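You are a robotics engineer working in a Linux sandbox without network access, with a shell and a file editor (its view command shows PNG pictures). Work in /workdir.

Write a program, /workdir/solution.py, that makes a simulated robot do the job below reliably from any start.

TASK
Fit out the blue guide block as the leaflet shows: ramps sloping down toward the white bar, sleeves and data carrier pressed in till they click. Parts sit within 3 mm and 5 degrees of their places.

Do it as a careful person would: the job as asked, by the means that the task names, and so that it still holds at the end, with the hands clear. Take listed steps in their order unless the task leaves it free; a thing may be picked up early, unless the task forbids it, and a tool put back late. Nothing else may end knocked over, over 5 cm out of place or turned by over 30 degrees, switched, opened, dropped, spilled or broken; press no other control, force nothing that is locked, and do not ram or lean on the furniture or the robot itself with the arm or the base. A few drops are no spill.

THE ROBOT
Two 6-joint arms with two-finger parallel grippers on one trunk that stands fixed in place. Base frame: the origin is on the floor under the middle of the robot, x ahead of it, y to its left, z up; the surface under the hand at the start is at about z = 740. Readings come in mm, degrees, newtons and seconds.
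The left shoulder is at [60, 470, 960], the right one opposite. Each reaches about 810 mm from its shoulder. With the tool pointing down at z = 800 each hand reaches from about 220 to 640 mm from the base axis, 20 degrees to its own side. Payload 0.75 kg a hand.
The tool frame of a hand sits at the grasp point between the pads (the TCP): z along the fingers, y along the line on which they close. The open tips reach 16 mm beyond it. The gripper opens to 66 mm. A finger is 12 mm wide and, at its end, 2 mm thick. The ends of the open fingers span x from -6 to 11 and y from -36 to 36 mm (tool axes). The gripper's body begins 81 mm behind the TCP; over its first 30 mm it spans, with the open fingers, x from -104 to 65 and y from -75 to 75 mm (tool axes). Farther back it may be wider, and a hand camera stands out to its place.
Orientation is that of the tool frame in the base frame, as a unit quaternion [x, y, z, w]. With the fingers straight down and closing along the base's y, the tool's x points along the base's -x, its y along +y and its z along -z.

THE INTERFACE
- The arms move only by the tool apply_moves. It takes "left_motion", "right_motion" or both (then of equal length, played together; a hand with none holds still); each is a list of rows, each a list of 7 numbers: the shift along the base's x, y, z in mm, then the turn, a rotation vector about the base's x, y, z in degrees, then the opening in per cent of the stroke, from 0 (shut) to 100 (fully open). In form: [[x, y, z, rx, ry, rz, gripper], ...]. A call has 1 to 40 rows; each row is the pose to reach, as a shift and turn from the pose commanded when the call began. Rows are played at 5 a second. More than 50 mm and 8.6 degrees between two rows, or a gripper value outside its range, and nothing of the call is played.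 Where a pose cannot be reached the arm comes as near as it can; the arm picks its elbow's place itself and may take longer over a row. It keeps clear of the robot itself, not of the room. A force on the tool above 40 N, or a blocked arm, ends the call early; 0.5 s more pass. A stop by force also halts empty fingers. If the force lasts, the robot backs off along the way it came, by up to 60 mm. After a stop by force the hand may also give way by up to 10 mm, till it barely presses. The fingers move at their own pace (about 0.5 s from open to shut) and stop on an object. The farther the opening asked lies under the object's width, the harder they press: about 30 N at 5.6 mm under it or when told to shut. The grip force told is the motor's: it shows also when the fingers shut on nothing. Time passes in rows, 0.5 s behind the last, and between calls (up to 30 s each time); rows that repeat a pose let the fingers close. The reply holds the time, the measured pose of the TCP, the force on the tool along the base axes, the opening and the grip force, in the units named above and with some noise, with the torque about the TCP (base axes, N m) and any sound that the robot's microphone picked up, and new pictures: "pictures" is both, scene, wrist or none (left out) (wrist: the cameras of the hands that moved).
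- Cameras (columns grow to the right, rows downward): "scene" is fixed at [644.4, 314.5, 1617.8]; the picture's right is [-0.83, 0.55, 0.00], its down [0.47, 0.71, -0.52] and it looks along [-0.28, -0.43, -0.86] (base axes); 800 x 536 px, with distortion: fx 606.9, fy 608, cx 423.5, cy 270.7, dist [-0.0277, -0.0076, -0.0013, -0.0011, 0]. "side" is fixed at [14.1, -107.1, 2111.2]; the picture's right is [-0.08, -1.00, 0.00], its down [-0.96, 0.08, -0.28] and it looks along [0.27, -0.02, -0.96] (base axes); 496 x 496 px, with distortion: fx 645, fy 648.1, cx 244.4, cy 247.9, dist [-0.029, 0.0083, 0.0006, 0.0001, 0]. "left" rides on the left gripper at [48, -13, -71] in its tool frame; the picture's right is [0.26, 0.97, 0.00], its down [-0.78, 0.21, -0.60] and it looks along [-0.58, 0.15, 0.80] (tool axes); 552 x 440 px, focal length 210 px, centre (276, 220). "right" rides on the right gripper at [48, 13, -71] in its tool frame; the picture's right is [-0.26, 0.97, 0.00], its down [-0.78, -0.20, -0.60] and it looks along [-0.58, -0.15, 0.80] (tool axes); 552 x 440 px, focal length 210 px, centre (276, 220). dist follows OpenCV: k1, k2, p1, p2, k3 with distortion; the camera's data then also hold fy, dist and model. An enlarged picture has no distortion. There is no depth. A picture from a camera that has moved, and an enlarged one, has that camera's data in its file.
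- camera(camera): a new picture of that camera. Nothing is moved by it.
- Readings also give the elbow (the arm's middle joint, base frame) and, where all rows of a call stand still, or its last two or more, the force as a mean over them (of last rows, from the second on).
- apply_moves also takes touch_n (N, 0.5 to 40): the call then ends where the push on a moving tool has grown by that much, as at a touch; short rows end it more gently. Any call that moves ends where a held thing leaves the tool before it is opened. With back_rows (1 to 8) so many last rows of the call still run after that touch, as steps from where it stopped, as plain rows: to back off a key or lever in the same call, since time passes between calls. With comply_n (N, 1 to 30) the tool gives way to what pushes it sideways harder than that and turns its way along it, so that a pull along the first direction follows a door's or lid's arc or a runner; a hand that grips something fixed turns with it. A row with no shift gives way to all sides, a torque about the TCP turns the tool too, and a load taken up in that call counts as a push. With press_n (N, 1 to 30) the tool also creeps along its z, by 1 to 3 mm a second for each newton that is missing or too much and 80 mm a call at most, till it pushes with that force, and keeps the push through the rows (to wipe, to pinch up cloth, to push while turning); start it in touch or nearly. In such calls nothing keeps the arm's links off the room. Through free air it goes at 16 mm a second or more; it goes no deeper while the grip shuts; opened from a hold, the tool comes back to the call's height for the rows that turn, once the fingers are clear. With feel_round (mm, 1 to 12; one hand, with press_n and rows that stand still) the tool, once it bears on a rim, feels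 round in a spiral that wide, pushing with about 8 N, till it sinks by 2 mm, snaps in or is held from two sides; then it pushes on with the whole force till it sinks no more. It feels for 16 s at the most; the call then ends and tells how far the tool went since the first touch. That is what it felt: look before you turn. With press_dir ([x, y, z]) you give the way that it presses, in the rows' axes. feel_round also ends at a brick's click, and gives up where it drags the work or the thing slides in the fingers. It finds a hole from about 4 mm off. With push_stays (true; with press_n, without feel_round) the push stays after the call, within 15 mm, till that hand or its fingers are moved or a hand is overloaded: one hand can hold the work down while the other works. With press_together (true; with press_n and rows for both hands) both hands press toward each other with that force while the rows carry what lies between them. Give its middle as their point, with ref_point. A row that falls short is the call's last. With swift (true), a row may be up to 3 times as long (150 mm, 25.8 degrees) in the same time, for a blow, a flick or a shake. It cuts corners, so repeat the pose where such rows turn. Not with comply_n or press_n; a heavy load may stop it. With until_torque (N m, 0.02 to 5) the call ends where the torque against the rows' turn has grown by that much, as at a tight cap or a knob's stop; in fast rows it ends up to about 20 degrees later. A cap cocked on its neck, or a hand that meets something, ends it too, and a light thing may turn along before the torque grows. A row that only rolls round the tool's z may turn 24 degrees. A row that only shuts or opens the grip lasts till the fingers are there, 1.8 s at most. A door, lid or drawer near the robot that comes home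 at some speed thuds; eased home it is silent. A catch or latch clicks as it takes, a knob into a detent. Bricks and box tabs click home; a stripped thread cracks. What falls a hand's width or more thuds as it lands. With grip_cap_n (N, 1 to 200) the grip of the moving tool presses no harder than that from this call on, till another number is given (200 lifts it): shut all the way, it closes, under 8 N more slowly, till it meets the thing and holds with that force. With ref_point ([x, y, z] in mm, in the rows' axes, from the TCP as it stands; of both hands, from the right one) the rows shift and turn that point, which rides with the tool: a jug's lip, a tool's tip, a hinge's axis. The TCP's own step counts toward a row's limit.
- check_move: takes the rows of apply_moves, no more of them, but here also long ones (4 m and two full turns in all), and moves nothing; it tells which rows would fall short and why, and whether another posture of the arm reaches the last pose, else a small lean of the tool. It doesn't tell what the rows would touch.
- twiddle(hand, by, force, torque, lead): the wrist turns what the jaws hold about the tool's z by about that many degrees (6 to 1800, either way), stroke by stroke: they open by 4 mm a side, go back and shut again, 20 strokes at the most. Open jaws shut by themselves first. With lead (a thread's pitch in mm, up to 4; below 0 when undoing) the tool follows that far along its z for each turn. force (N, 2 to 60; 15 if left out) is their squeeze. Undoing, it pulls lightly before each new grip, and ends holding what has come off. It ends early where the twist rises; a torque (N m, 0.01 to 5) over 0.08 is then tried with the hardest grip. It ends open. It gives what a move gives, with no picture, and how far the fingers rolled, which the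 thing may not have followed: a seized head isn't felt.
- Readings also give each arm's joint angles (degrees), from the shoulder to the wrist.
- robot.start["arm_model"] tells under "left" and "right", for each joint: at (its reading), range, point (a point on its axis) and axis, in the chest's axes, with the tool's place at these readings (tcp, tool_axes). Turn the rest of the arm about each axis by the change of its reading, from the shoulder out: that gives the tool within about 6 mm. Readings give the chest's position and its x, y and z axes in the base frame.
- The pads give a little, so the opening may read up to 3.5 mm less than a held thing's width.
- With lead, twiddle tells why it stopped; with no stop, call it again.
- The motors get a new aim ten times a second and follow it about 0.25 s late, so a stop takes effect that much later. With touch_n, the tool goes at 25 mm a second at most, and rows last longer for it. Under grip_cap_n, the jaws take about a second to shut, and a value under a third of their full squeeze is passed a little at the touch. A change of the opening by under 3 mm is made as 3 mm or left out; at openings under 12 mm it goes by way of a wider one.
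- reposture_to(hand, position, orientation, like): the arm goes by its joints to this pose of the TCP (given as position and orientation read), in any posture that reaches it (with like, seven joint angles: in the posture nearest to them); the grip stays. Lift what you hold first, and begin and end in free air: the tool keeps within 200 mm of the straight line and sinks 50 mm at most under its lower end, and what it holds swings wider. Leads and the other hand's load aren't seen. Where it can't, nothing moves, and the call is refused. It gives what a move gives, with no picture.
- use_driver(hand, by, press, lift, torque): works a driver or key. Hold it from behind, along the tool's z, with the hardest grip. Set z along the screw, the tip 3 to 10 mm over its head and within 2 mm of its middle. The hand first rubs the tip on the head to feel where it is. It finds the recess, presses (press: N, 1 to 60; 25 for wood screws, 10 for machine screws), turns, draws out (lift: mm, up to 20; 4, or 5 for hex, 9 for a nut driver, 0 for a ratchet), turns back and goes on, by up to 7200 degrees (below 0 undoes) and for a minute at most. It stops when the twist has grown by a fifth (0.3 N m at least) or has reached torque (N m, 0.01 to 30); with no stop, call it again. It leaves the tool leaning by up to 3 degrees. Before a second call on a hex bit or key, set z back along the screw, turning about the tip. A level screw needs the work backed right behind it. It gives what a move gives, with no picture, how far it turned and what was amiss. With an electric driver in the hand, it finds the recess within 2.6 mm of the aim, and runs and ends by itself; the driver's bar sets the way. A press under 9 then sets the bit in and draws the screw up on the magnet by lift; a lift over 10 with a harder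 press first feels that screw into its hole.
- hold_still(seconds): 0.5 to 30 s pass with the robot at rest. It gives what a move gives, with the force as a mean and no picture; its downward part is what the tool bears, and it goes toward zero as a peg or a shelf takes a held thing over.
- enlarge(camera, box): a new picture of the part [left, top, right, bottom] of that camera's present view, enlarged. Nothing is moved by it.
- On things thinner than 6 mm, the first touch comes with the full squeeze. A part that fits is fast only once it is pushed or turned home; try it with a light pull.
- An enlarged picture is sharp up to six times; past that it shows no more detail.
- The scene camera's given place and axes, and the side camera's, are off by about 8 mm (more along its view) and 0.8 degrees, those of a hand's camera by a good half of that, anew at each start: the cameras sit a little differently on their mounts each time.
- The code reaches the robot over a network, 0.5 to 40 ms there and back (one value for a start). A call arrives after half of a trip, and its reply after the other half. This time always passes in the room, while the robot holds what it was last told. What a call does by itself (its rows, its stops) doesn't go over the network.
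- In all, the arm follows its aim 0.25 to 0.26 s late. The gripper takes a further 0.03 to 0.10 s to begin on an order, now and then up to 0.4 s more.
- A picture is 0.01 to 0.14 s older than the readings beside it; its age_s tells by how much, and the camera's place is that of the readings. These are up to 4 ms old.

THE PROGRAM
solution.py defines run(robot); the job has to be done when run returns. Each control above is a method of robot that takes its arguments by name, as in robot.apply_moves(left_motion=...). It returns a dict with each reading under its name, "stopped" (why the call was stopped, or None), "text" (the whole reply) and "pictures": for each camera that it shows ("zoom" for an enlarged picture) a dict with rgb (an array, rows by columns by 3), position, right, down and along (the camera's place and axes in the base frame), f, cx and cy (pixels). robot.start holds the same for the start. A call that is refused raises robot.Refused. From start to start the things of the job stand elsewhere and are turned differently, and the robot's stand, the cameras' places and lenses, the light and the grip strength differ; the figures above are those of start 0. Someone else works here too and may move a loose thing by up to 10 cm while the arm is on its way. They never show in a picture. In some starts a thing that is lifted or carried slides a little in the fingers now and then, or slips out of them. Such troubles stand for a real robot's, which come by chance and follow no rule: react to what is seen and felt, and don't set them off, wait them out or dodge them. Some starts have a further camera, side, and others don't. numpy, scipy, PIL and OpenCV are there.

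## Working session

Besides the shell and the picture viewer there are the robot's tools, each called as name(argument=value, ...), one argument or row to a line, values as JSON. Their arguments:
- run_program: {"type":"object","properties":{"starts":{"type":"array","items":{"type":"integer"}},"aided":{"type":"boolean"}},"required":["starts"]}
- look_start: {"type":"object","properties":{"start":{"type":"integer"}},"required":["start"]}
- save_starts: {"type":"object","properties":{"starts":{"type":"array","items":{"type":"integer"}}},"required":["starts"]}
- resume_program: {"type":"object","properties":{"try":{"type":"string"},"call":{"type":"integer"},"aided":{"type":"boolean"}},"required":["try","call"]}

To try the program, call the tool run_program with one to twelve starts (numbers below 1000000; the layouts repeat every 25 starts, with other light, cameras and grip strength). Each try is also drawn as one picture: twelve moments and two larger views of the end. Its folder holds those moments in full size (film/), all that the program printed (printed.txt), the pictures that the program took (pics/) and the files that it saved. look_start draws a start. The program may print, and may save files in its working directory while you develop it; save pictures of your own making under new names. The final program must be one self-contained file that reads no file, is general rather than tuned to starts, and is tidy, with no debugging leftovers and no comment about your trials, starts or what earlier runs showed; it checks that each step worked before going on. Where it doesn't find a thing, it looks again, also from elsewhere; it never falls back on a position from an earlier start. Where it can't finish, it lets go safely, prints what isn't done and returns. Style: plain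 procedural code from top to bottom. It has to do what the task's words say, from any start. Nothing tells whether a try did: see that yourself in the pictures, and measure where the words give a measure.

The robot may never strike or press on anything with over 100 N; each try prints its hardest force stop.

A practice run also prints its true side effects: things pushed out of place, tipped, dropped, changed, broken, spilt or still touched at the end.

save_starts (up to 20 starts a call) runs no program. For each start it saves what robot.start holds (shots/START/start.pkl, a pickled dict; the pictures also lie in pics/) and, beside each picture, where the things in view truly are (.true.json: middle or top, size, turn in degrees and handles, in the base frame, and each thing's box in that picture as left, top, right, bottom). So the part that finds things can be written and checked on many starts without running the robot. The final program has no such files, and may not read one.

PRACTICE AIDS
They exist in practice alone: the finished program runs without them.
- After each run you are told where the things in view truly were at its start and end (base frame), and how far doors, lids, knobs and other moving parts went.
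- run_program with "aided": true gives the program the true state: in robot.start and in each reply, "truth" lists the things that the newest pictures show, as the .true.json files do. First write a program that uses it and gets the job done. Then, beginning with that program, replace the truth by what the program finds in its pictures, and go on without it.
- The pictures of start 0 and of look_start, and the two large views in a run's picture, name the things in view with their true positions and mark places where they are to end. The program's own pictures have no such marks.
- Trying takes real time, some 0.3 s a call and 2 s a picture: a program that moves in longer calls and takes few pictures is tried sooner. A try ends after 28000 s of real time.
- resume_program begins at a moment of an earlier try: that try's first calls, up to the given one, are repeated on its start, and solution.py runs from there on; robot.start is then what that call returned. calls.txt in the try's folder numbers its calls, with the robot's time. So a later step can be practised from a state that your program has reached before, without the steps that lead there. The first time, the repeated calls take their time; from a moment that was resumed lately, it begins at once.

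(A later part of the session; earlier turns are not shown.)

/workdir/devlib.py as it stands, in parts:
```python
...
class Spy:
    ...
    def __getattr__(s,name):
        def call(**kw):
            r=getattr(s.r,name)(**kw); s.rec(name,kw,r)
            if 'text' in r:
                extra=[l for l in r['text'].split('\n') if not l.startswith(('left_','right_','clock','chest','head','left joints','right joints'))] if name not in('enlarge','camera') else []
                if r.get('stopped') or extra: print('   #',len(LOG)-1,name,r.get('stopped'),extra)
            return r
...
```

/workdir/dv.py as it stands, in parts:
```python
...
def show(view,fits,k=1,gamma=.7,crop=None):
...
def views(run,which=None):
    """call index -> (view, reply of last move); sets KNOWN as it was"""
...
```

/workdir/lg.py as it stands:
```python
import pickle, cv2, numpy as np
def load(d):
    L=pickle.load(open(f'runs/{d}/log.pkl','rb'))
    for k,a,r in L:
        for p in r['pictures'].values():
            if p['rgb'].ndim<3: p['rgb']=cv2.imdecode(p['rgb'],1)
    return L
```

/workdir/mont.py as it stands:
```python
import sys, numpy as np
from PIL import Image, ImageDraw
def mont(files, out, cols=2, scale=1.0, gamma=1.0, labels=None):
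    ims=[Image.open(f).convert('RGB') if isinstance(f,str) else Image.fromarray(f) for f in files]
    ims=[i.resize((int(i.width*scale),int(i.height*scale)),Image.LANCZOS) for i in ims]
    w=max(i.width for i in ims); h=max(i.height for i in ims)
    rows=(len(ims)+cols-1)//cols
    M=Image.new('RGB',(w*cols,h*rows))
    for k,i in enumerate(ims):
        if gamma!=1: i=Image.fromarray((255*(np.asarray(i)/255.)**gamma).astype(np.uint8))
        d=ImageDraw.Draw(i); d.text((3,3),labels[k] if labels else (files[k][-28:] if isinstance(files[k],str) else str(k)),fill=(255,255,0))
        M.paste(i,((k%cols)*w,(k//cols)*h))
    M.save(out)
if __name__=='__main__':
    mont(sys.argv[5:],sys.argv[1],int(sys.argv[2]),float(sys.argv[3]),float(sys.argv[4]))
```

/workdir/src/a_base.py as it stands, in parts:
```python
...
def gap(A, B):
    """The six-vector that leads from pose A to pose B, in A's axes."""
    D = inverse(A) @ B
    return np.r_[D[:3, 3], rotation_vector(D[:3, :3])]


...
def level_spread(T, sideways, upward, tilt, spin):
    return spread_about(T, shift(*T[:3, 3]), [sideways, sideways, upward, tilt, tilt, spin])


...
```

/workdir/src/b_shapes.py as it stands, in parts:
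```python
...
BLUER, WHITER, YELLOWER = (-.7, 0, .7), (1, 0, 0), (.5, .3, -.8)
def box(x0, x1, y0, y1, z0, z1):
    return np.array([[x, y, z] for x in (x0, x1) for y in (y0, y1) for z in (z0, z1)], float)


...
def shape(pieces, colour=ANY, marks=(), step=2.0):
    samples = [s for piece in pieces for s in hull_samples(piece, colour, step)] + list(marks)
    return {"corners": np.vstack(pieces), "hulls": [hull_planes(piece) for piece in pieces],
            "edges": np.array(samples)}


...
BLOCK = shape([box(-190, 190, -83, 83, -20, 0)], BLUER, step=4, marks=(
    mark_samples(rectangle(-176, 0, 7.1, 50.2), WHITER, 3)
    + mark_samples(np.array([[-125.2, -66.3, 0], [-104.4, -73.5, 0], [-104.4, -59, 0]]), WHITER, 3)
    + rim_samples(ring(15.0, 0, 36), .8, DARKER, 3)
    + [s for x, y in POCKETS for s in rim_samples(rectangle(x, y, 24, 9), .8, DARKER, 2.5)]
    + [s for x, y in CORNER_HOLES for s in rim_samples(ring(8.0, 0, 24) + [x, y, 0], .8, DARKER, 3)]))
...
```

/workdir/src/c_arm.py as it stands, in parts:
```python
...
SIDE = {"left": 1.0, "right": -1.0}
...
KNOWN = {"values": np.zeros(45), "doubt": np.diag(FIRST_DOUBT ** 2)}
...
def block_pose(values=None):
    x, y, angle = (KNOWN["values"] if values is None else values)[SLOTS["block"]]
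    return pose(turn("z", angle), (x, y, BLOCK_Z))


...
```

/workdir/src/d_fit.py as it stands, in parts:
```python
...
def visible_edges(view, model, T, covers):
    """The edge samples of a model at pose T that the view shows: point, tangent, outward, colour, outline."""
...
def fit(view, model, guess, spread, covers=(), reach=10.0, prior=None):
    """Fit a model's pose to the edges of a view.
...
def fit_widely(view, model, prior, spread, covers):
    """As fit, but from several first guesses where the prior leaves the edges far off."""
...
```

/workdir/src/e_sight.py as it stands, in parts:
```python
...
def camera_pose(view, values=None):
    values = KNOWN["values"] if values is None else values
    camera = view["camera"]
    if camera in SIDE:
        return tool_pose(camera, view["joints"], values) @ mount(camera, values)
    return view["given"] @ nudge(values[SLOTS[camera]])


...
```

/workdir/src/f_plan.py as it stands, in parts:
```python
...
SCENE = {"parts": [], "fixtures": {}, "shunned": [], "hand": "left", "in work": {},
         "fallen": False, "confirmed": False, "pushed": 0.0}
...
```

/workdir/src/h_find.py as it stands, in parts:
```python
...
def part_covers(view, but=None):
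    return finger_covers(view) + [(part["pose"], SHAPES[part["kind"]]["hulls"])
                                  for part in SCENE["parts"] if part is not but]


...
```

```bash
cd /workdir; cat > tr.sh <<'E'
#!/bin/bash
# tr.sh run from-pattern [n]
awk "/$2/,0" runs/$1/trace.txt | sed 's/ *other [0-9.]*//g; s/array//g; s/np.float64//; s/  */ /g; s/\[ /[/g' | awk '/^ @/{printf " @%s",$2; next} {printf "\n%s",$0}' | grep -v "${4:-line_up\|^ block [0-9]* (}" | cut -c1-${5:-135} | head -${3:-60}
E
chmod +x tr.sh; ./tr.sh 016_start0 "STEP sleeve" 130
```

```text
STEP sleeve (-160, -68) 314
 take right 0.8 0.1 [517.58 -534.17 740.39] tilt 7 cam 0.12 24.0 0 [-10.99 38.14 90.46 7.27 55.64 75.7 ]
 block 0 None
 measure sleeve [-0.77 -2.08 -0.85 -0.13 0.09 -0.09] 0.77 71 [0.54 -0. ] True @319
 sink -17.1 [-0.42 -0.11 0.51] [0. -0.3 3.9]
 width 22.5
 put 0 [-160. -68. -12.5]
 measure sleeve [-0.03 0.36 -0.39 0.18 0.06 -0. ] 0.83 82 [0.49 0.05] True @327
 sink -12.0 [-0.03 -1.31 -4.9 ] [4.8 6.7 14.7]
 wiggle 1.5 [0.44 -0.18 4.62] [-5.8 -10.6 -0.8]
 sink -0.9 [0.54 -0.07 -0.35] [5.3 9.8 3. ]
 measure sleeve [-0.02 -0.25 1.21 0.03 0.12 0. ] 0.92 92 [0.55 0.01] True @338
 press left 0.59 0 [-56.39 39.48 70.93 2.83 71.66 0.5 ]
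 sink -2.9 [-0.17 0.04 -1.5 ] [0.5 -3. 4.8]
 push 14 [0.47 0.12 -0.94] [2. -5.3 21.1]
 push 20 [0.59 0.18 -1.06] [0.3 -0.3 26.2]
 # 348 apply_moves None ['heard: snap']
 push 25 [0.42 0.39 -2.08] [-8.9 12.6 25.6]
 measure sleeve [-0.2 -0.19 -0.08 0.11 0.09 0.01] 0.85 69 [0.63 0.01] True @353
STEP sleeve (-160, 68) 354
 take right 3.0 1.0 [436.07 -535.67 737.74] tilt 30 cam -0.5 24.0 0 [3.22 36.59 100.59 -28.16 66.19 144.74]
 block 0 None
 measure sleeve [0.65 1.68 1.74 -0.52 0.33 -0.03] 0.73 98 [0.92 -0.02] True @360
 sink -15.6 [0.15 -0.97 0.49] [-0.1 -0.2 3.1]
 width 22.5
 put 0 [-160. 68. -12.5]
 measure sleeve [0.38 0.31 0.61 -0.42 -0.04 -0. ] 0.81 94 [0.77 0.07] True @369
 sink -11.3 [-1.29 -2. -7.07] [-1.3 -0.6 10.4]
 wiggle 1.5 [-0.3 -0.57 1.19] [-13.6 -19.3 0.6]
 sink -4.3 [-0.08 -0.63 -3.28] [0.6 0.6 5.3]
 measure sleeve [0.06 0.03 1.72 0.29 0.19 -0. ] 0.85 91 [0.88 -0.01] True @380
 press left 0.92 15 [-46.09 49.33 53.43 2.85 64.31 0.44]
 sink -3.0 [-0.17 0.75 -1.33] [2.1 -4.2 3.8]
 push 14 [0.22 0.04 -0.9 ] [-13.6 13.7 16.3]
 push 20 [0.2 0.05 -1.09] [-4.9 2.8 23.2]
 # 390 apply_moves None ['heard: snap']
 push 25 [0.2 0.34 -1.77] [-18. 16.1 26.1]
 measure sleeve [-0.16 0.12 -0.07 0.36 -0.38 -0.03] 0.9 73 [0.78 0. ] True @395
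STEP sleeve (160, -68) 396
 take right 0.7 0.1 [563.03 -236.98 737.12] tilt 0 cam -0.0 24.0 0 [25.56 53.85 59.39 -1.69 69.42 -151.61]
 measure sleeve [-0.84 1.62 1.02 0.17 0.22 0.19] 0.79 95 [1.23 0.02] True @403
 sink -15.3 [0.24 0.84 -0.95] [1.1 0.3 4.2]
 width 22.7
 put 0 [160. -68. -12.5]
 measure sleeve [0.79 0.13 0.97 -0.01 -0.07 -0. ] 0.71 76 [1.72 0.01] True @412
 sink -10.4 [0.36 -0.15 -0.17] [0.8 0.5 4.8]
 sink -5.7 [0.25 -0.21 -0.09] [1.3 0.1 5.6]
 measure sleeve [0.05 -0.2 -0.16 0.17 0.17 -0.01] 0.76 64 [0.94 0. ] True @421
 press right 0.07 0 [36.35 10.16 120.37 -1.4 51.91 -146.59]
 sink -3.4 [-0.07 -1.03 -1.11] [3. 1.7 10.5]
 push 14 [0.37 -0.18 -0.09] [4.2 3.7 22.8]
 # 428 apply_moves None ['heard: snap']
 push 20 [0.04 -0.39 -1.27] [1. 1. 27.5]
 measure sleeve [0.1 -0.17 -1.17 0.3 0.28 0.03] 0.78 64 [0.95 0.01] True @433
STEP sleeve (160, 68) 434
 take right 0.8 0.2 [541.83 -183.52 737.16] tilt 0 cam 0.0 24.0 0 [31.5 55.31 56.47 -1.81 70.78 -145.52]
 measure sleeve [-0.46 1.61 1.67 0.23 0.22 -0.12] 0.83 98 [1.03 0.05] True @438
 sink -16.0 [0.73 0.16 -0.15] [0.6 0.8 3.7]
 width 22.9
 put 0 [160. 68. -12.5]
 measure sleeve [0.22 0.05 0.35 0.15 -0.01 -0. ] 0.88 93 [0.61 0.05] True @447
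 sink -11.6 [-2.68 0.08 -6.35] [2.4 -0.1 14.1]
 wiggle 1.5 [-2.28 0.16 -6.45] [1.6 -0.1 10.3]
 wiggle 2.5 [-2.04 0.22 -6.33] [6.2 2.5 12.3]
 wiggle 4 [-2.01 0.13 -6.48] [2.5 0.8 11.5]
 BLOCKED
 put 0 [160. 68. -12.5]
 measure sleeve [-0.76 0.02 0.68 0.03 1.9 -0. ] 0.76 84 [0.64 0.04] True @456
 sink -11.0 [-3.22 -0.12 -5.92] [4.2 0. 11.5]
 wiggle 1.5 [-2.92 -0.05 -6.05] [3.2 -0.6 9.7]
 wiggle 2.5 [-3.15 0.05 -6.02] [6.8 1.6 11. ]
 wiggle 4 [-3.28 0.13 -6.04] [4. 1. 10.6]
 BLOCKED
 put 0 [160. 68. -12.5]
 measure sleeve [-2.01 -0.2 0.6 -0.55 5.37 -0.01] 0.83 83 [0.49 0.08] True @467
 put 0 [160. 68. -12.5]
 measure sleeve [-0.02 0.01 0. 0.03 0.04 0. ] 0.83 82 [0.5 0.05] True @470
 sink -11.2 [0.29 0.24 0.14] [-0.6 -0.2 4.7]
 sink -5.4 [0.27 0.06 -0.36] [3.8 1.5 4.2]
 measure sleeve [-0.37 1.29 0.45 -2.09 -0.53 0. ] 0.93 67 [0.69 0. ] True @480
 press right 0.1 0 [25.68 27.67 91.77 -1.39 62.97 -146.71]
 sink -5.2 [-0.22 -0.06 -0.31] [0.5 0.2 4.8]
 push 14 [0.26 -0.05 -0.38] [-10.8 -5.9 17.7]
 push 20 [0.37 0.06 -0.35] [-2.7 -1.8 24.6]
 # 489 apply_moves None ['heard: snap']
 push 25 [0.4 0.02 -1.17] [-10.3 -5.5 28.1]
 measure sleeve [-0.77 -0.24 2.14 4.27 -2.48 0.04] 0.24 25 [1.02 0.04] False @494
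Setback: the sleeve is not seen in its place
 found right sleeve [473.23 -277.57 819.08] [0. -0. 1.] 0 0.96 81 @503
 take left inf inf [473.24 -277.57 805.58] tilt 180 cam 0.0 24.0 0 [-62.27 nan nan nan nan nan]
 room {0: (0.0), 10: np.float64(0.2), 20: np.float64(0.5), 30: np.float64(0.8), 40: np.float64(1.0)}
Setback: no hand gets at the sleeve
 measure sleeve [-0.32 0.8 -3.05 -6.33 -1.11 0.07] 0.87 64 [0.91 0.01] True @518
 measure sleeve [-0.2 0.72 -3.09 -6.48 -1.41 0.09] 0.87 65 [0.9 0. ] True @521
 press right 0.27 0 [25.78 27.76 92.36 -1.37 62.23 -146.74]
 sink -3.5 [-0.58 -0.01 -2.51] [4.7 0.6 11.5]
 push 14 [0.15 -0.08 0.09] [-3. -2.1 23.1]
 push 20 [0.28 -0.15 0.06] [1. -1.4 31.8]
 push 25 [0.35 -0.14 0.21] [-10.2 -6.6 33.1]
 push 30 [0.34 -0.13 0.29] [-14. -7.5 34.9]
 # 531 apply_moves stopped in row 3 (right hand): the force on the tool passed its limit at 40 N (the readings are from after the stop)
Setback: the right arm was stopped: stopped in row 3 (right hand): the force on the tool passed its limit at 40 N (the readings are fro
 # 532 apply_moves None ['stops so far: 1, the hardest at 40 N']
 # 533 apply_moves None ['stops so far: 1, the hardest at 40 N']
 # 534 reposture_to None ['stops so far: 1, the hardest at 40 N']
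 # 535 apply_moves None ['stops so far: 1, the hardest at 40 N']
 measure sleeve [-0.14 0.96 -2.68 -6.15 -1.41 -0.08] 0.86 63 [0.88 0.01] True @537
 press right 0.22 0 [25.76 27.73 92.33 -1.37 62.29 -146.74]
 # 538 apply_moves None ['stops so far: 1, the hardest at 40 N']
 # 539 apply_moves None ['stops so far: 1, the hardest at 40 N']
 # 540 apply_moves None ['stops so far: 1, the hardest at 40 N']
 # 541 apply_moves None ['stops so far: 1, the hardest at 40 N']
 # 542 apply_moves None ['stops so far: 1, the hardest at 40 N']
 sink -2.6 [0.24 -0.44 -2.02] [0.5 -0.7 7.2]
 # 543 apply_moves None ['stops so far: 1, the hardest at 40 N']
 push 14 [0.22 -0.02 -0.01] [-4.3 -2.6 20.7]
 # 544 apply_moves None ['stops so far: 1, the hardest at 40 N']
 push 20 [0.27 -0.04 0.11] [-8.7 -4.1 26.8]
 # 545 apply_moves None ['stops so far: 1, the hardest at 40 N']
 push 25 [0.31 -0.11 0.07] [-5.8 -1.8 33.5]
 # 546 apply_moves None ['stops so far: 1, the hardest at 40 N']
 push 30 [0.36 -0.13 0.12] [-7.3 -5.4 37.2]
 # 547 apply_moves None ['stops so far: 1, the hardest at 40 N']
 # 548 apply_moves None ['stops so far: 1, the hardest at 40 N']
 # 549 apply_moves None ['stops so far: 1, the hardest at 40 N']
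 measure sleeve [-0.19 0.89 -2.73 -6.31 -1.45 -0.1 ] 0.86 63 [0.9 0.01] True @551
 press right 0.23 0 [25.75 27.74 92.32 -1.37 62.27 -146.75]
 # 552 apply_moves None ['stops so far: 1, the hardest at 40 N']
 # 553 apply_moves None ['stops so far: 1, the hardest at 40 N']
```

```bash
cd /workdir && sed -i "s/'left joints','right joints'))/'left joints','right joints','stops so far'))/" devlib.py; sed -i 's/| grep -v "${4/| grep -v "stops so far" | grep -v "${4/' tr.sh; grep -B3 -A3 "@ 44[78]\|@ 45[67]\|@ 494\|@ 518" runs/016_start0/trace.txt | grep "block\|line_up" | sed 's/array//g' | cut -c1-140;  python mont.py my/a.png 3 .8 .8 runs/016_start0/dbg_{447,456,467,480,494,518}_*.jpg
```

```text
     block 279 (([-0.03, -3.42, -0.14]), ([ 0.12, -0.67, -1.1 ,  0.15,  0.04,  0.11]), 0.76, 170)
     line_up 0 [ 1.03 -0.3   1.24] 0.22
     line_up 1 [-0.21  0.09 -0.57] 0.2
     block 272 (([-0.02, -0.59,  0.1 ]), ([ 0.11,  0.18, -1.16,  0.16, -0.03,  0.03]), 0.84, 178)
     line_up 0 [1.58 0.   1.11] 0.39
     line_up 1 [-0.9   0.65 -1.3 ] 0.28
     block 235 (([-0.18, -2.24, -0.06]), ([-0.33,  0.23, -1.5 ,  0.33,  0.16,  0.06]), 0.77, 138)
     block 254 (([ 0.19, -0.43,  0.04]), ([-0.34,  0.71, -1.31,  0.34,  0.17,  0.02]), 0.75, 134)
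     block 252 (([ 0.07, -0.28,  0.02]), ([-0.36,  0.83, -1.45,  0.36,  0.16,  0.01]), 0.82, 151)
```

View /workdir/my/a.png

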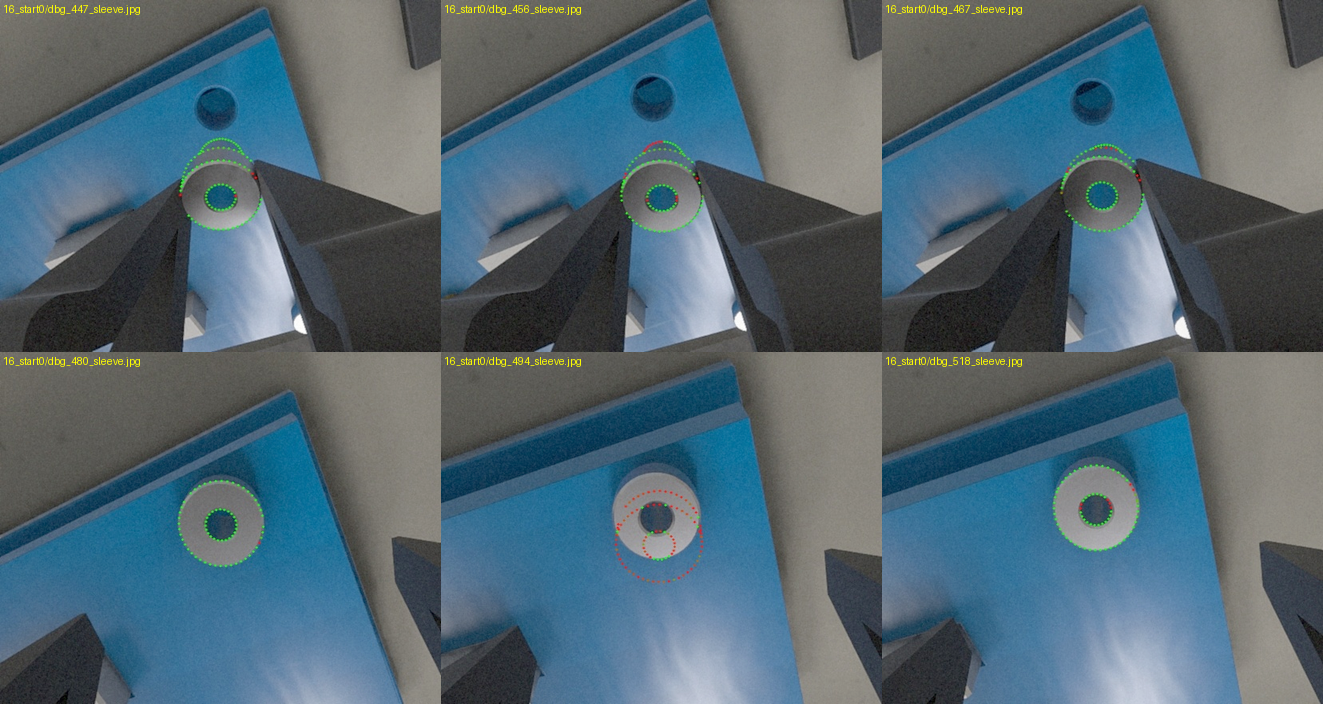

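```bash
cd /workdir && cat > t45.py <<'E'
exec(open('dv.py').read())
L,V=views('016_start0')
ims=[]
for c in (448,493):
    v=V[c]; KNOWN.update(V[433]['known']); SCENE.update(v['scene']); v['eye']=camera_pose(v)
    f=fit(v,BLOCK,block_pose(),level_spread(block_pose(),1,1,.3,.3),part_covers(v),4); ims.append(show(v,[f]))
k=[c for c in V if V[c]['camera']=='scene' and V[c]['f']>3000]; print(k)
for c in k[-4:][::3]: ims.append(cv2.resize(show(V[c],[]),(656,440)))
mont(ims,'my/a.png',2,1.1)
E
OMP_NUM_THREADS=1 python t45.py
```

```text
[582, 583, 584, 585, 586, 587, 588, 589, 590]
```

View /workdir/my/a.png

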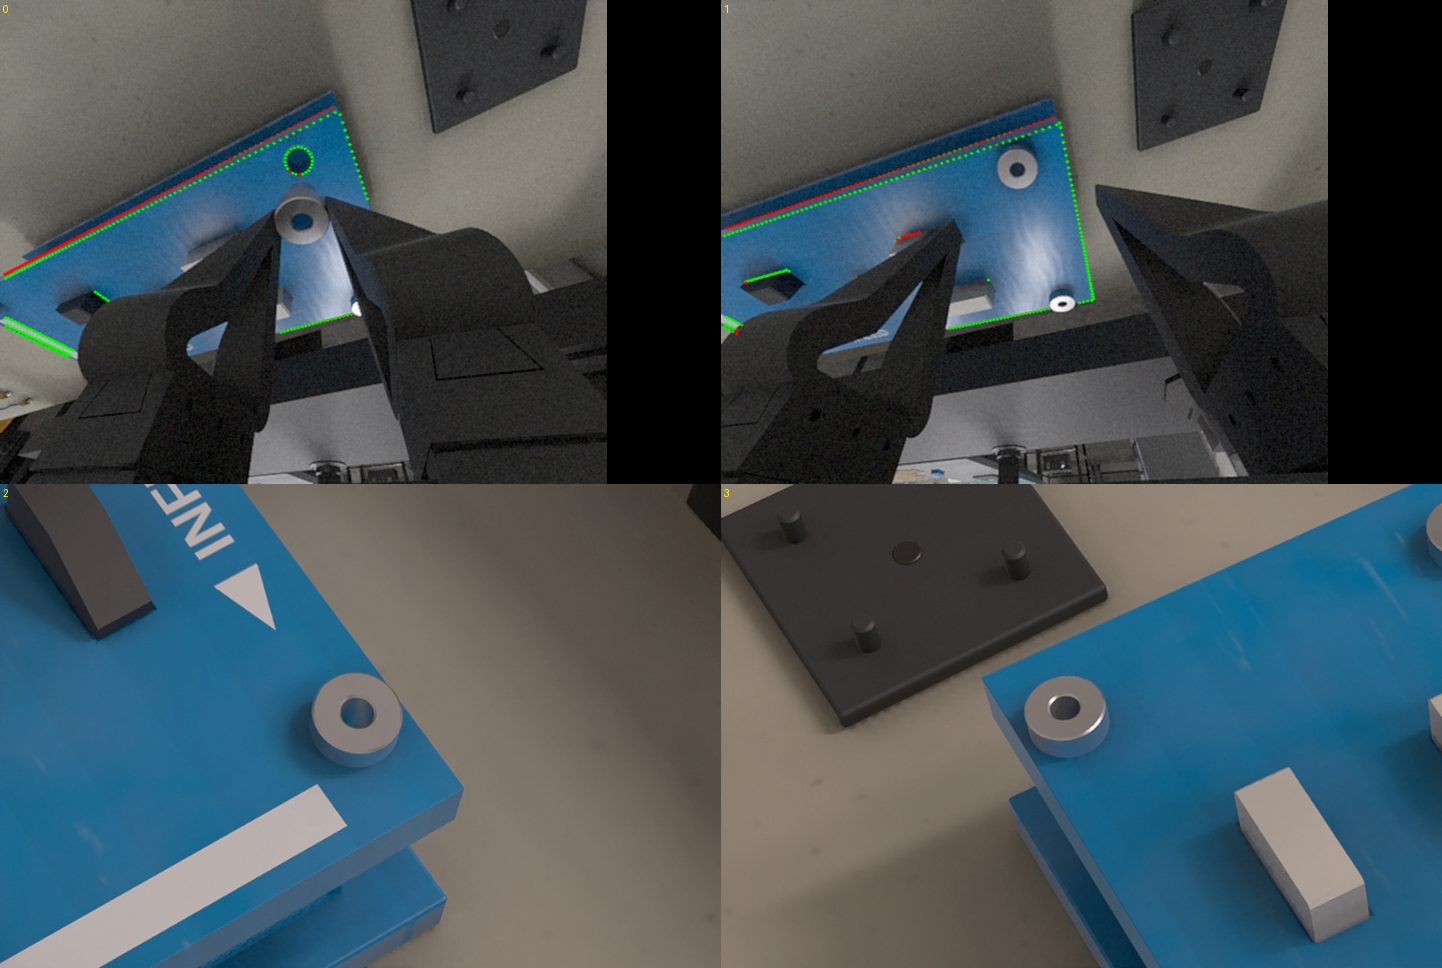

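```bash
cd /workdir && cat > t46.py <<'E'
exec(open('dv.py').read())
import copy
def blk(th,col):
    B=shape([box(-190,190,-83,83,-th,0)],BLUER,step=4,marks=list(BLOCK['edges'][np.abs(BLOCK['edges'][:,:2]/[190,83]).max(1)<.995]))
    if col: B['edges'][B['edges'][:,2]<-1,16:]=0
    return B
for run in ('016_start0','016_start6'):
    L,V=views(run); n=0
    for c,v in V.items():
        if v['camera'] not in SIDE or v['f']>250 or c<60: continue
        KNOWN.update(v['known']); SCENE.update(v['scene']); v['eye']=camera_pose(v)
        p=visible_edges(v,BLOCK,block_pose(),part_covers(v))[0]
        if (p[:,2]<-19).sum()<25 or v['eye'][2,3]<900 or n>11: continue
        n+=1; s=''
        for B in (blk(20,0),blk(20,1),blk(22,1),blk(24,1)):
            f=fit_widely(v,B,block_pose(),level_spread(block_pose(),1.5,1,.2,.4),part_covers(v)); low=f['dbg'][2][:,2]<-19
            s+=f" | {gap(block_pose(),f['pose'])[:3].round(1)} {f['share']:.2f} low {f['dbg'][4][low].mean():.2f}"
        print(c,s)
E
OMP_NUM_THREADS=1 python t46.py
```

```text
76  | [0.5 0.2 0.5] 0.88 low 0.55 | [0.5 0.2 0.5] 0.96 low 0.92 | [0.5 0.2 0.5] 0.96 low 0.93 | [0.5 0.2 0.5] 0.96 low 0.93
90  | [-0.2 -1.  -0.3] 0.57 low 0.29 | [-0.7 -1.2  0. ] 0.80 low 0.83 | [-0.4 -0.1 -0.7] 0.81 low 0.81 | [-0.2  1.  -0.8] 0.78 low 0.82
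101  | [-0.1  0.8  0.6] 0.84 low 0.42 | [-0.1  0.5  0.7] 0.96 low 0.94 | [-0.1  1.1  0.4] 0.94 low 0.93 | [-0.   1.7  0.2] 0.84 low 0.66
125  | [ 0.  -0.6 -1.7] 0.78 low 0.52 | [1.3 0.7 0.4] 0.97 low 0.95 | [0.9 0.5 0.2] 0.96 low 0.94 | [ 0.6  0.3 -0. ] 0.93 low 0.90
131  | [ 1.4 -0.1 -0.8] 0.75 low 0.25 | [ 3.1  1.  -0. ] 0.81 low 0.54 | [ 2.2  0.4 -0.4] 0.88 low 0.78 | [ 0.9 -0.4 -1. ] 0.85 low 0.70
198  | [-0.2 -0.5  0.1] 0.68 low 0.21 | [-0.3 -0.2  0. ] 0.86 low 0.91 | [-0.  -0.8 -0. ] 0.86 low 0.91 | [ 0.2 -1.4 -0. ] 0.86 low 0.90
246  | [-0.   1.5  0.3] 0.86 low 0.70 | [-0.   1.6  0.4] 0.93 low 0.96 | [-0.   0.8 -0.1] 0.90 low 0.83 | [ 0.1 -0.3 -0.4] 0.83 low 0.72
271  | [-0.3 -0.4  0.6] 0.65 low 0.00 | [-0.4 -0.5  0.5] 0.92 low 0.97 | [-0.3 -0.2  0.5] 0.93 low 0.97 | [-0.1  0.1  0.6] 0.93 low 0.97
337  | [-0.  -0.1  0.1] 0.83 low 0.00 | [-0.1 -0.1  0.1] 0.91 low 0.83 | [-0.1 -0.1  0.1] 0.91 low 0.81 | [-0.  -0.1  0.1] 0.92 low 0.83
352  | [ 0.4  0.1 -0.5] 0.68 low 0.02 | [-0.2 -0.4  0.2] 0.86 low 0.86 | [-0.2 -0.3  0. ] 0.87 low 0.86 | [-0.1 -0.1 -0.1] 0.88 low 0.86
401  | [ 1.1  0.1 -0.5] 0.76 low 0.71 | [ 1.1  0.3 -0.4] 0.82 low 0.93 | [ 1.2 -0.8 -0.5] 0.90 low 0.94 | [ 1.4 -2.8 -1.2] 0.87 low 0.89
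436  | [ 0.7 -0.2  0.3] 0.77 low 0.64 | [ 0.7 -0.1  0.3] 0.91 low 0.96 | [-0.1 -1.2 -0.2] 0.91 low 0.94 | [ 0.4 -2.7 -0.5] 0.86 low 0.92
85  | [0.  0.6 0.1] 0.13 low 0.14 | [0.  0.4 0. ] 0.91 low 0.95 | [0.  1.5 0.5] 0.91 low 0.95 | [0.  2.7 0.9] 0.91 low 0.95
87  | [ 0.   0.8 -0. ] 0.85 low 0.34 | [0.1 0.5 0.2] 0.97 low 0.98 | [ 0.   1.1 -0.2] 0.96 low 0.98 | [-0.   1.4 -0.4] 0.89 low 0.62
91  | [-0.   0.7  0.3] 0.10 low 0.10 | [-0.   0.1 -0. ] 0.92 low 0.95 | [-0.   1.3  0.4] 0.93 low 0.95 | [-0.   2.4  0.8] 0.93 low 0.95
117  | [ 0.4 -1.5 -0.2] 0.92 low 0.79 | [ 0.2 -1.7 -0.2] 0.96 low 0.94 | [ 0.4 -1.5 -0.2] 0.72 low 0.10 | [ 0.4 -1.5 -0.2] 0.72 low 0.13
179  | [ 3.5  3.  -0.7] 0.86 low 0.79 | [1.  0.2 0.8] 0.96 low 0.99 | [1.2 0.3 0.6] 0.96 low 0.99 | [1.6 0.5 0.3] 0.96 low 0.99
215  | [ 0.5 -4.4 -2.3] 0.80 low 0.81 | [-1.1 -2.4 -0.9] 0.97 low 0.98 | [-0.9 -2.5 -1. ] 0.95 low 0.94 | [-0.8 -2.7 -1.1] 0.95 low 0.94
237  | [ 2.1  3.4 -3. ] 0.71 low 0.74 | [-0.8  0.4  0.2] 0.97 low 0.99 | [-0.8  0.5  0. ] 0.96 low 0.98 | [-0.7  0.7 -0.3] 0.95 low 0.98
315  | [ 1.7 -2.5  2.1] 0.83 low 0.96 | [-0.2 -0.6  0.4] 0.96 low 0.94 | [-0.2 -0.6  0.4] 0.96 low 0.94 | [-0.3 -0.6  0.3] 0.96 low 0.94
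323  | [-2.2  1.5  0.3] 0.71 low 0.02 | [-2.2  1.4  0.4] 0.90 low 0.99 | [-2.2  1.8  0.1] 0.90 low 0.99 | [-2.2  2.4 -0.1] 0.91 low 0.99
365  | [-0.5  0.2  0.2] 0.72 low 0.35 | [-0.3  0.2  0.3] 0.96 low 0.95 | [-0.7  1.  -0.2] 0.91 low 0.86 | [-1.   0.6  0. ] 0.88 low 0.75
376  | [ 0.3  4.6 -1.8] 0.71 low 0.79 | [-0.1  0.3  0.5] 0.87 low 0.99 | [-0.   0.6  0. ] 0.88 low 0.99 | [ 0.1  0.9 -0.4] 0.88 low 0.99
386  | [ 0.1 -0.5 -1.5] 0.70 low 0.82 | [-0.2 -3.7  0.3] 0.87 low 0.99 | [-0.1 -3.5 -0.1] 0.88 low 0.99 | [-0.1 -3.3 -0.4] 0.89 low 0.99
```

```bash
cd /workdir; wc -l src/*.py; cat src/a_base.py src/b_shapes.py src/c_arm.py
```

```text
   84 src/a_base.py
   97 src/b_shapes.py
   94 src/c_arm.py
  198 src/d_fit.py
   86 src/e_sight.py
  202 src/f_plan.py
  218 src/g_move.py
  207 src/h_find.py
  317 src/j_job.py
  118 src/k_main.py
 1621 total
import itertools

import cv2
import numpy as np
from scipy.spatial import ConvexHull
from scipy.spatial.transform import Rotation

# ---------------------------------------------------------------- poses (mm, degrees)

UP = np.array([0.0, 0.0, 1.0])


def turn(axis, angle):
    c, s = np.cos(np.radians(angle)), np.sin(np.radians(angle))
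    return np.array({"x": [[1, 0, 0], [0, c, -s], [0, s, c]],
                     "y": [[c, 0, s], [0, 1, 0], [-s, 0, c]],
                     "z": [[c, -s, 0], [s, c, 0], [0, 0, 1]]}[axis])


def pose(rotation=np.eye(3), place=(0, 0, 0)):
    T = np.eye(4)
    T[:3, :3], T[:3, 3] = rotation, place
    return T


def shift(x, y, z):
    return pose(place=(x, y, z))


def raised(T, height):
    return shift(0, 0, height) @ T


def inverse(T):
    return pose(T[:3, :3].T, -T[:3, :3].T @ T[:3, 3])


def carry(T, points):
    return np.asarray(points, float) @ T[:3, :3].T + T[:3, 3]


def unit(v):
    return v / (np.linalg.norm(v, axis=-1, keepdims=True) + 1e-12)


def rotation_vector(R):
    return Rotation.from_matrix(R).as_rotvec(degrees=True)


def nudge(step):
    """The pose of a six-vector: a shift, then a rotation vector."""
    return pose(Rotation.from_rotvec(step[3:], degrees=True).as_matrix(), step[:3])


def gap(A, B):
    """The six-vector that leads from pose A to pose B, in A's axes."""
    D = inverse(A) @ B
    return np.r_[D[:3, 3], rotation_vector(D[:3, :3])]


def slopes(function, values, which=range(6)):
    """How a function's results change with some of its values."""
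    here = function(values)
    return np.array([function(values + .01 * (np.arange(len(values)) == i)) - here for i in which]).T / .01


def spread_about(T, frame, sigmas):
    """The covariance of a pose, in its own axes, when it rides on a frame that is unsure by these six amounts."""
    rates = slopes(lambda step: gap(T, frame @ nudge(step) @ inverse(frame) @ T), np.zeros(6))
    return rates @ np.diag(np.square(sigmas)) @ rates.T


def level_spread(T, sideways, upward, tilt, spin):
    return spread_about(T, shift(*T[:3, 3]), [sideways, sideways, upward, tilt, tilt, spin])


def heading(v):
    return np.degrees(np.arctan2(v[1], v[0]))


def angle_between(a, b):
    return np.degrees(np.arccos(np.clip(unit(a) @ unit(b), -1, 1)))


# ---------------------------------------------------------------- shapes
# A shape has convex "hulls" (planes, for hiding and for clearance) and edge samples (for fitting).
# A sample is: point, tangent, outward direction, the normals of its two faces, sharp or not, and
# the colour by which its inside exceeds its outside (zero: any change).

TABLE_Z, BLOCK_Z = 740.0, 825.0
ANY, BRIGHTER, DARKER = (0, 0, 0), (.6, .6, .6), (0, -.7, -.7)
BLUER, WHITER, YELLOWER = (-.7, 0, .7), (1, 0, 0), (.5, .3, -.8)


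def box(x0, x1, y0, y1, z0, z1):
    return np.array([[x, y, z] for x in (x0, x1) for y in (y0, y1) for z in (z0, z1)], float)


def ring(radius, z, count=48):
    a = np.arange(count) * 2 * np.pi / count
    return np.c_[radius * np.cos(a), radius * np.sin(a), np.full(count, z)]


def lathe(*profile):
    return np.vstack([ring(radius, z) for radius, z in profile])


def prism(half_width, *profile):
    return np.array([[x, y, z] for x, z in profile for y in (-half_width, half_width)], float)


def hull_planes(corners):
    return np.unique(ConvexHull(corners).equations.round(6), axis=0)


def line_samples(a, b, out, faces, sharp, colour, step):
    length = np.linalg.norm(b - a)
    count = max(1, int(length / step))
    return [np.r_[a + (b - a) * (i + .5) / count, (b - a) / length, out, *faces, sharp, colour]
            for i in range(count)]


def hull_samples(corners, colour, step):
    """Outlines and creases of a convex piece. The two creases of a narrow chamfer count as outline only."""
    hull, samples = ConvexHull(corners), []
    for i, neighbours in enumerate(hull.neighbors):
        for k, j in enumerate(neighbours):
            n, m = hull.equations[i, :3], hull.equations[j, :3]
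            if i < j and n @ m < .9999:
                a, b = corners[np.delete(hull.simplices[i], k)]
                samples += line_samples(a, b, unit(n + m), (n, m), n @ m < .5, colour, step)
    return samples


def mark_samples(outline, colour, step):
    """A figure on a top face, its outline given anticlockwise."""
    return [s for a, b in zip(outline, np.roll(outline, -1, 0))
            for s in line_samples(a, b, np.cross(unit(b - a), UP), (UP, UP), True, colour, step)]


def rim_samples(outline, chamfer, colour, step):
    """The chamfered mouth of a hole: its lower edge, or the upper one where that hides it."""
    samples = []
    for a, b in zip(outline, np.roll(outline, -1, 0)):
        out = np.cross(unit(b - a), UP)
        slope = unit(UP - out)
        samples += line_samples(a - chamfer * UP, b - chamfer * UP, out, (slope, slope), True, colour, step)
        samples += line_samples(a + chamfer * out, b + chamfer * out, out, (UP, slope), False, colour, step)
    return samples


def shape(pieces, colour=ANY, marks=(), step=2.0):
    samples = [s for piece in pieces for s in hull_samples(piece, colour, step)] + list(marks)
    return {"corners": np.vstack(pieces), "hulls": [hull_planes(piece) for piece in pieces],
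            "edges": np.array(samples)}


def rectangle(x, y, half_x, half_y):
    return np.array([[-1, -1, 0], [1, -1, 0], [1, 1, 0], [-1, 1, 0]]) * [half_x, half_y, 0] + [x, y, 0]


# The block's frame: origin in the middle of its top, the white bar toward -x.
CORNER_HOLES = [(x, y) for x in (-160, 160) for y in (-68, 68)]
POCKETS = [(x, y) for x in (-78, 78) for y in (-32, 32)]
BLOCK = shape([box(-190, 190, -83, 83, -20, 0)], BLUER, step=4, marks=(
    mark_samples(rectangle(-176, 0, 7.1, 50.2), WHITER, 3)
    + mark_samples(np.array([[-125.2, -66.3, 0], [-104.4, -73.5, 0], [-104.4, -59, 0]]), WHITER, 3)
    + rim_samples(ring(15.0, 0, 36), .8, DARKER, 3)
    + [s for x, y in POCKETS for s in rim_samples(rectangle(x, y, 24, 9), .8, DARKER, 2.5)]
    + [s for x, y in CORNER_HOLES for s in rim_samples(ring(8.0, 0, 24) + [x, y, 0], .8, DARKER, 3)]))

LEAFLET = shape([prism(210, (-97, 0), (-95, 0), (44, 265), (42, 265))], BRIGHTER, step=10)

# A part's frame: origin in the middle of its foot, z up; a ramp slopes down toward -x.
SHAPES = {
    "carrier": shape([lathe((16.85, 22), (18.05, 20.8), (18.05, 12)), lathe((14.8, 12), (14.8, 1), (13.8, 0))], YELLOWER),
    "ramp": shape([prism(8.7, (-23.8, 0), (23.8, 0), (23.8, 36.5), (22.3, 38), (2, 38), (-23.8, 24.5))]),
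    "flat": shape([prism(8.8, (-23.8, 0), (23.8, 0), (23.8, 36.5), (22.3, 38), (-22.3, 38), (-23.8, 36.5))]),
    "sleeve": shape([lathe((12.05, 26.4), (12.05, 18)), lathe((7.85, 18), (7.85, 1), (6.85, 0))],
                    marks=mark_samples(ring(4.45, 26.4, 24), ANY, 2)),
}
# ---------------------------------------------------------------- the arms and what is learnt about them

SIDE = {"left": 1.0, "right": -1.0}
UPPER_ARM, FOREARM, HAND_LENGTH = np.array([59.55, 0.0, 300.0]), 300.0, 199.7
LOWEST, HIGHEST = np.array([-120, -60, 17, -100, 14, -168]), np.array([120, 70, 160, 100, 120, 168])
ARM = {hand: {} for hand in SIDE}

# The unknowns: the block's x, y and turn; for each arm the errors of its joint readings, of its
# foot and of its camera's mount; the errors of the fixed cameras.
SLOTS = {"block": np.arange(3), "left": np.arange(3, 18), "right": np.arange(18, 33),
         "scene": np.arange(33, 39), "side": np.arange(39, 45)}
FIRST_DOUBT = np.array([15, 15, 4] + 2 * [1, 1, 1, 3, 3, 3, 4, 3, 3, 4, 4, 5, .4, .4, .4] + 2 * [7, 7, 12, .8, .8, .8])
KNOWN = {"values": np.zeros(45), "doubt": np.diag(FIRST_DOUBT ** 2)}


def shoulder(hand):
    return np.array([60.0, 470.0 * SIDE[hand], 960.0])


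def chain(hand, q):
    """The tool's pose at these joint angles, and the elbow's and the wrist's places."""
    upper = turn("z", q[0]) @ turn("y", q[1])
    fore = upper @ turn("y", q[2]) @ turn("z", q[3])
    tool = fore @ turn("y", q[4]) @ turn("z", q[5])
    elbow = shoulder(hand) + upper @ UPPER_ARM
    wrist = elbow + FOREARM * fore[:, 2]
    return pose(tool, wrist + HAND_LENGTH * tool[:, 2]), elbow, wrist


def tool_pose(hand, q, values=None):
    """Where the tool truly is when the joints read q."""
    errors = (KNOWN["values"] if values is None else values)[SLOTS[hand]]
    return shift(*errors[6:9]) @ chain(hand, q + errors[:6])[0]


def unchain(hand, T):
    """The joint angles for a pose of the tool, or for a stack of them; NaN where it is out of reach."""
    x, y, z = np.moveaxis(T[..., :3, 3] - HAND_LENGTH * T[..., :3, 2] - shoulder(hand), -1, 0)
    upper, kink = np.linalg.norm(UPPER_ARM), np.arctan2(UPPER_ARM[0], UPPER_ARM[2])
    cosine = (x * x + y * y + z * z - upper ** 2 - FOREARM ** 2) / (2 * upper * FOREARM)
    bend = np.arccos(np.where(abs(cosine) < 1, cosine, np.nan))
    waist = np.arctan2(y, x)
    lift = np.arctan2(np.hypot(x, y), z) - np.arctan2(FOREARM * np.sin(bend), upper + FOREARM * cosine)
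    c, s, pitch_c, pitch_s = np.cos(waist), np.sin(waist), np.cos(lift + bend), np.sin(lift + bend)
    fore = np.array([[c * pitch_c, s * pitch_c, -pitch_s], [-s, c, 0 * c], [c * pitch_s, s * pitch_s, pitch_c]])
    W = np.einsum("ij...,...jk->ik...", fore, T[..., :3, :3])
    q = [waist, lift - kink, bend + kink,
         np.arctan2(W[1, 2], W[0, 2]), np.arccos(np.clip(W[2, 2], -1, 1)), np.arctan2(W[2, 1], -W[2, 0])]
    return np.degrees(np.stack(q, -1))


def joints_for(hand, T):
    """The joint readings that truly put the tool at T."""
    errors = KNOWN["values"][SLOTS[hand]]
    return unchain(hand, shift(*-errors[6:9]) @ T) - errors[:6]


def joint_margin(q):
    return np.nan_to_num(np.minimum(q - LOWEST, HIGHEST - q).min(-1), nan=-99.0)


def read_joints(hand, reply):
    """The joint angles of a reply, made finer by its readings of the tool's and the elbow's places."""
    flip = -SIDE[hand]
    q = np.array(reply[hand + "_joint angles"])[[0, 1, 3, 4, 5, 6]] * [flip, 1, 1, flip, 1, flip]
    tool = pose(Rotation.from_quat(reply[hand + "_orientation"]).as_matrix(), reply[hand + "_position"])

    def misses(change):
        T, elbow, _ = chain(hand, q + change)
        return np.r_[gap(tool, T), elbow - reply[hand + "_elbow"], 1.7 * change]

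    return q - np.linalg.lstsq(slopes(misses, np.zeros(6)), misses(np.zeros(6)), rcond=None)[0]


def mount(hand, values):
    """The hand camera's pose in the tool's frame."""
    s = SIDE[hand]
    right, along = unit(np.array([.257 * s, .9664, 0])), unit(np.array([-.5777, .1536 * s, .8016]))
    down = unit(np.cross(along, right))
    return pose(np.c_[np.cross(down, along), down, along], (48, -13 * s, -71)) @ nudge(values[SLOTS[hand]][9:])


def block_pose(values=None):
    x, y, angle = (KNOWN["values"] if values is None else values)[SLOTS["block"]]
    return pose(turn("z", angle), (x, y, BLOCK_Z))


def forget(name, values=0.0):
    """Go back to the first doubt about some of the unknowns."""
    slots = SLOTS[name]
    KNOWN["values"][slots] = values
    KNOWN["doubt"][slots], KNOWN["doubt"][:, slots] = 0, 0
    KNOWN["doubt"][slots, slots] = np.square(FIRST_DOUBT[slots])
```

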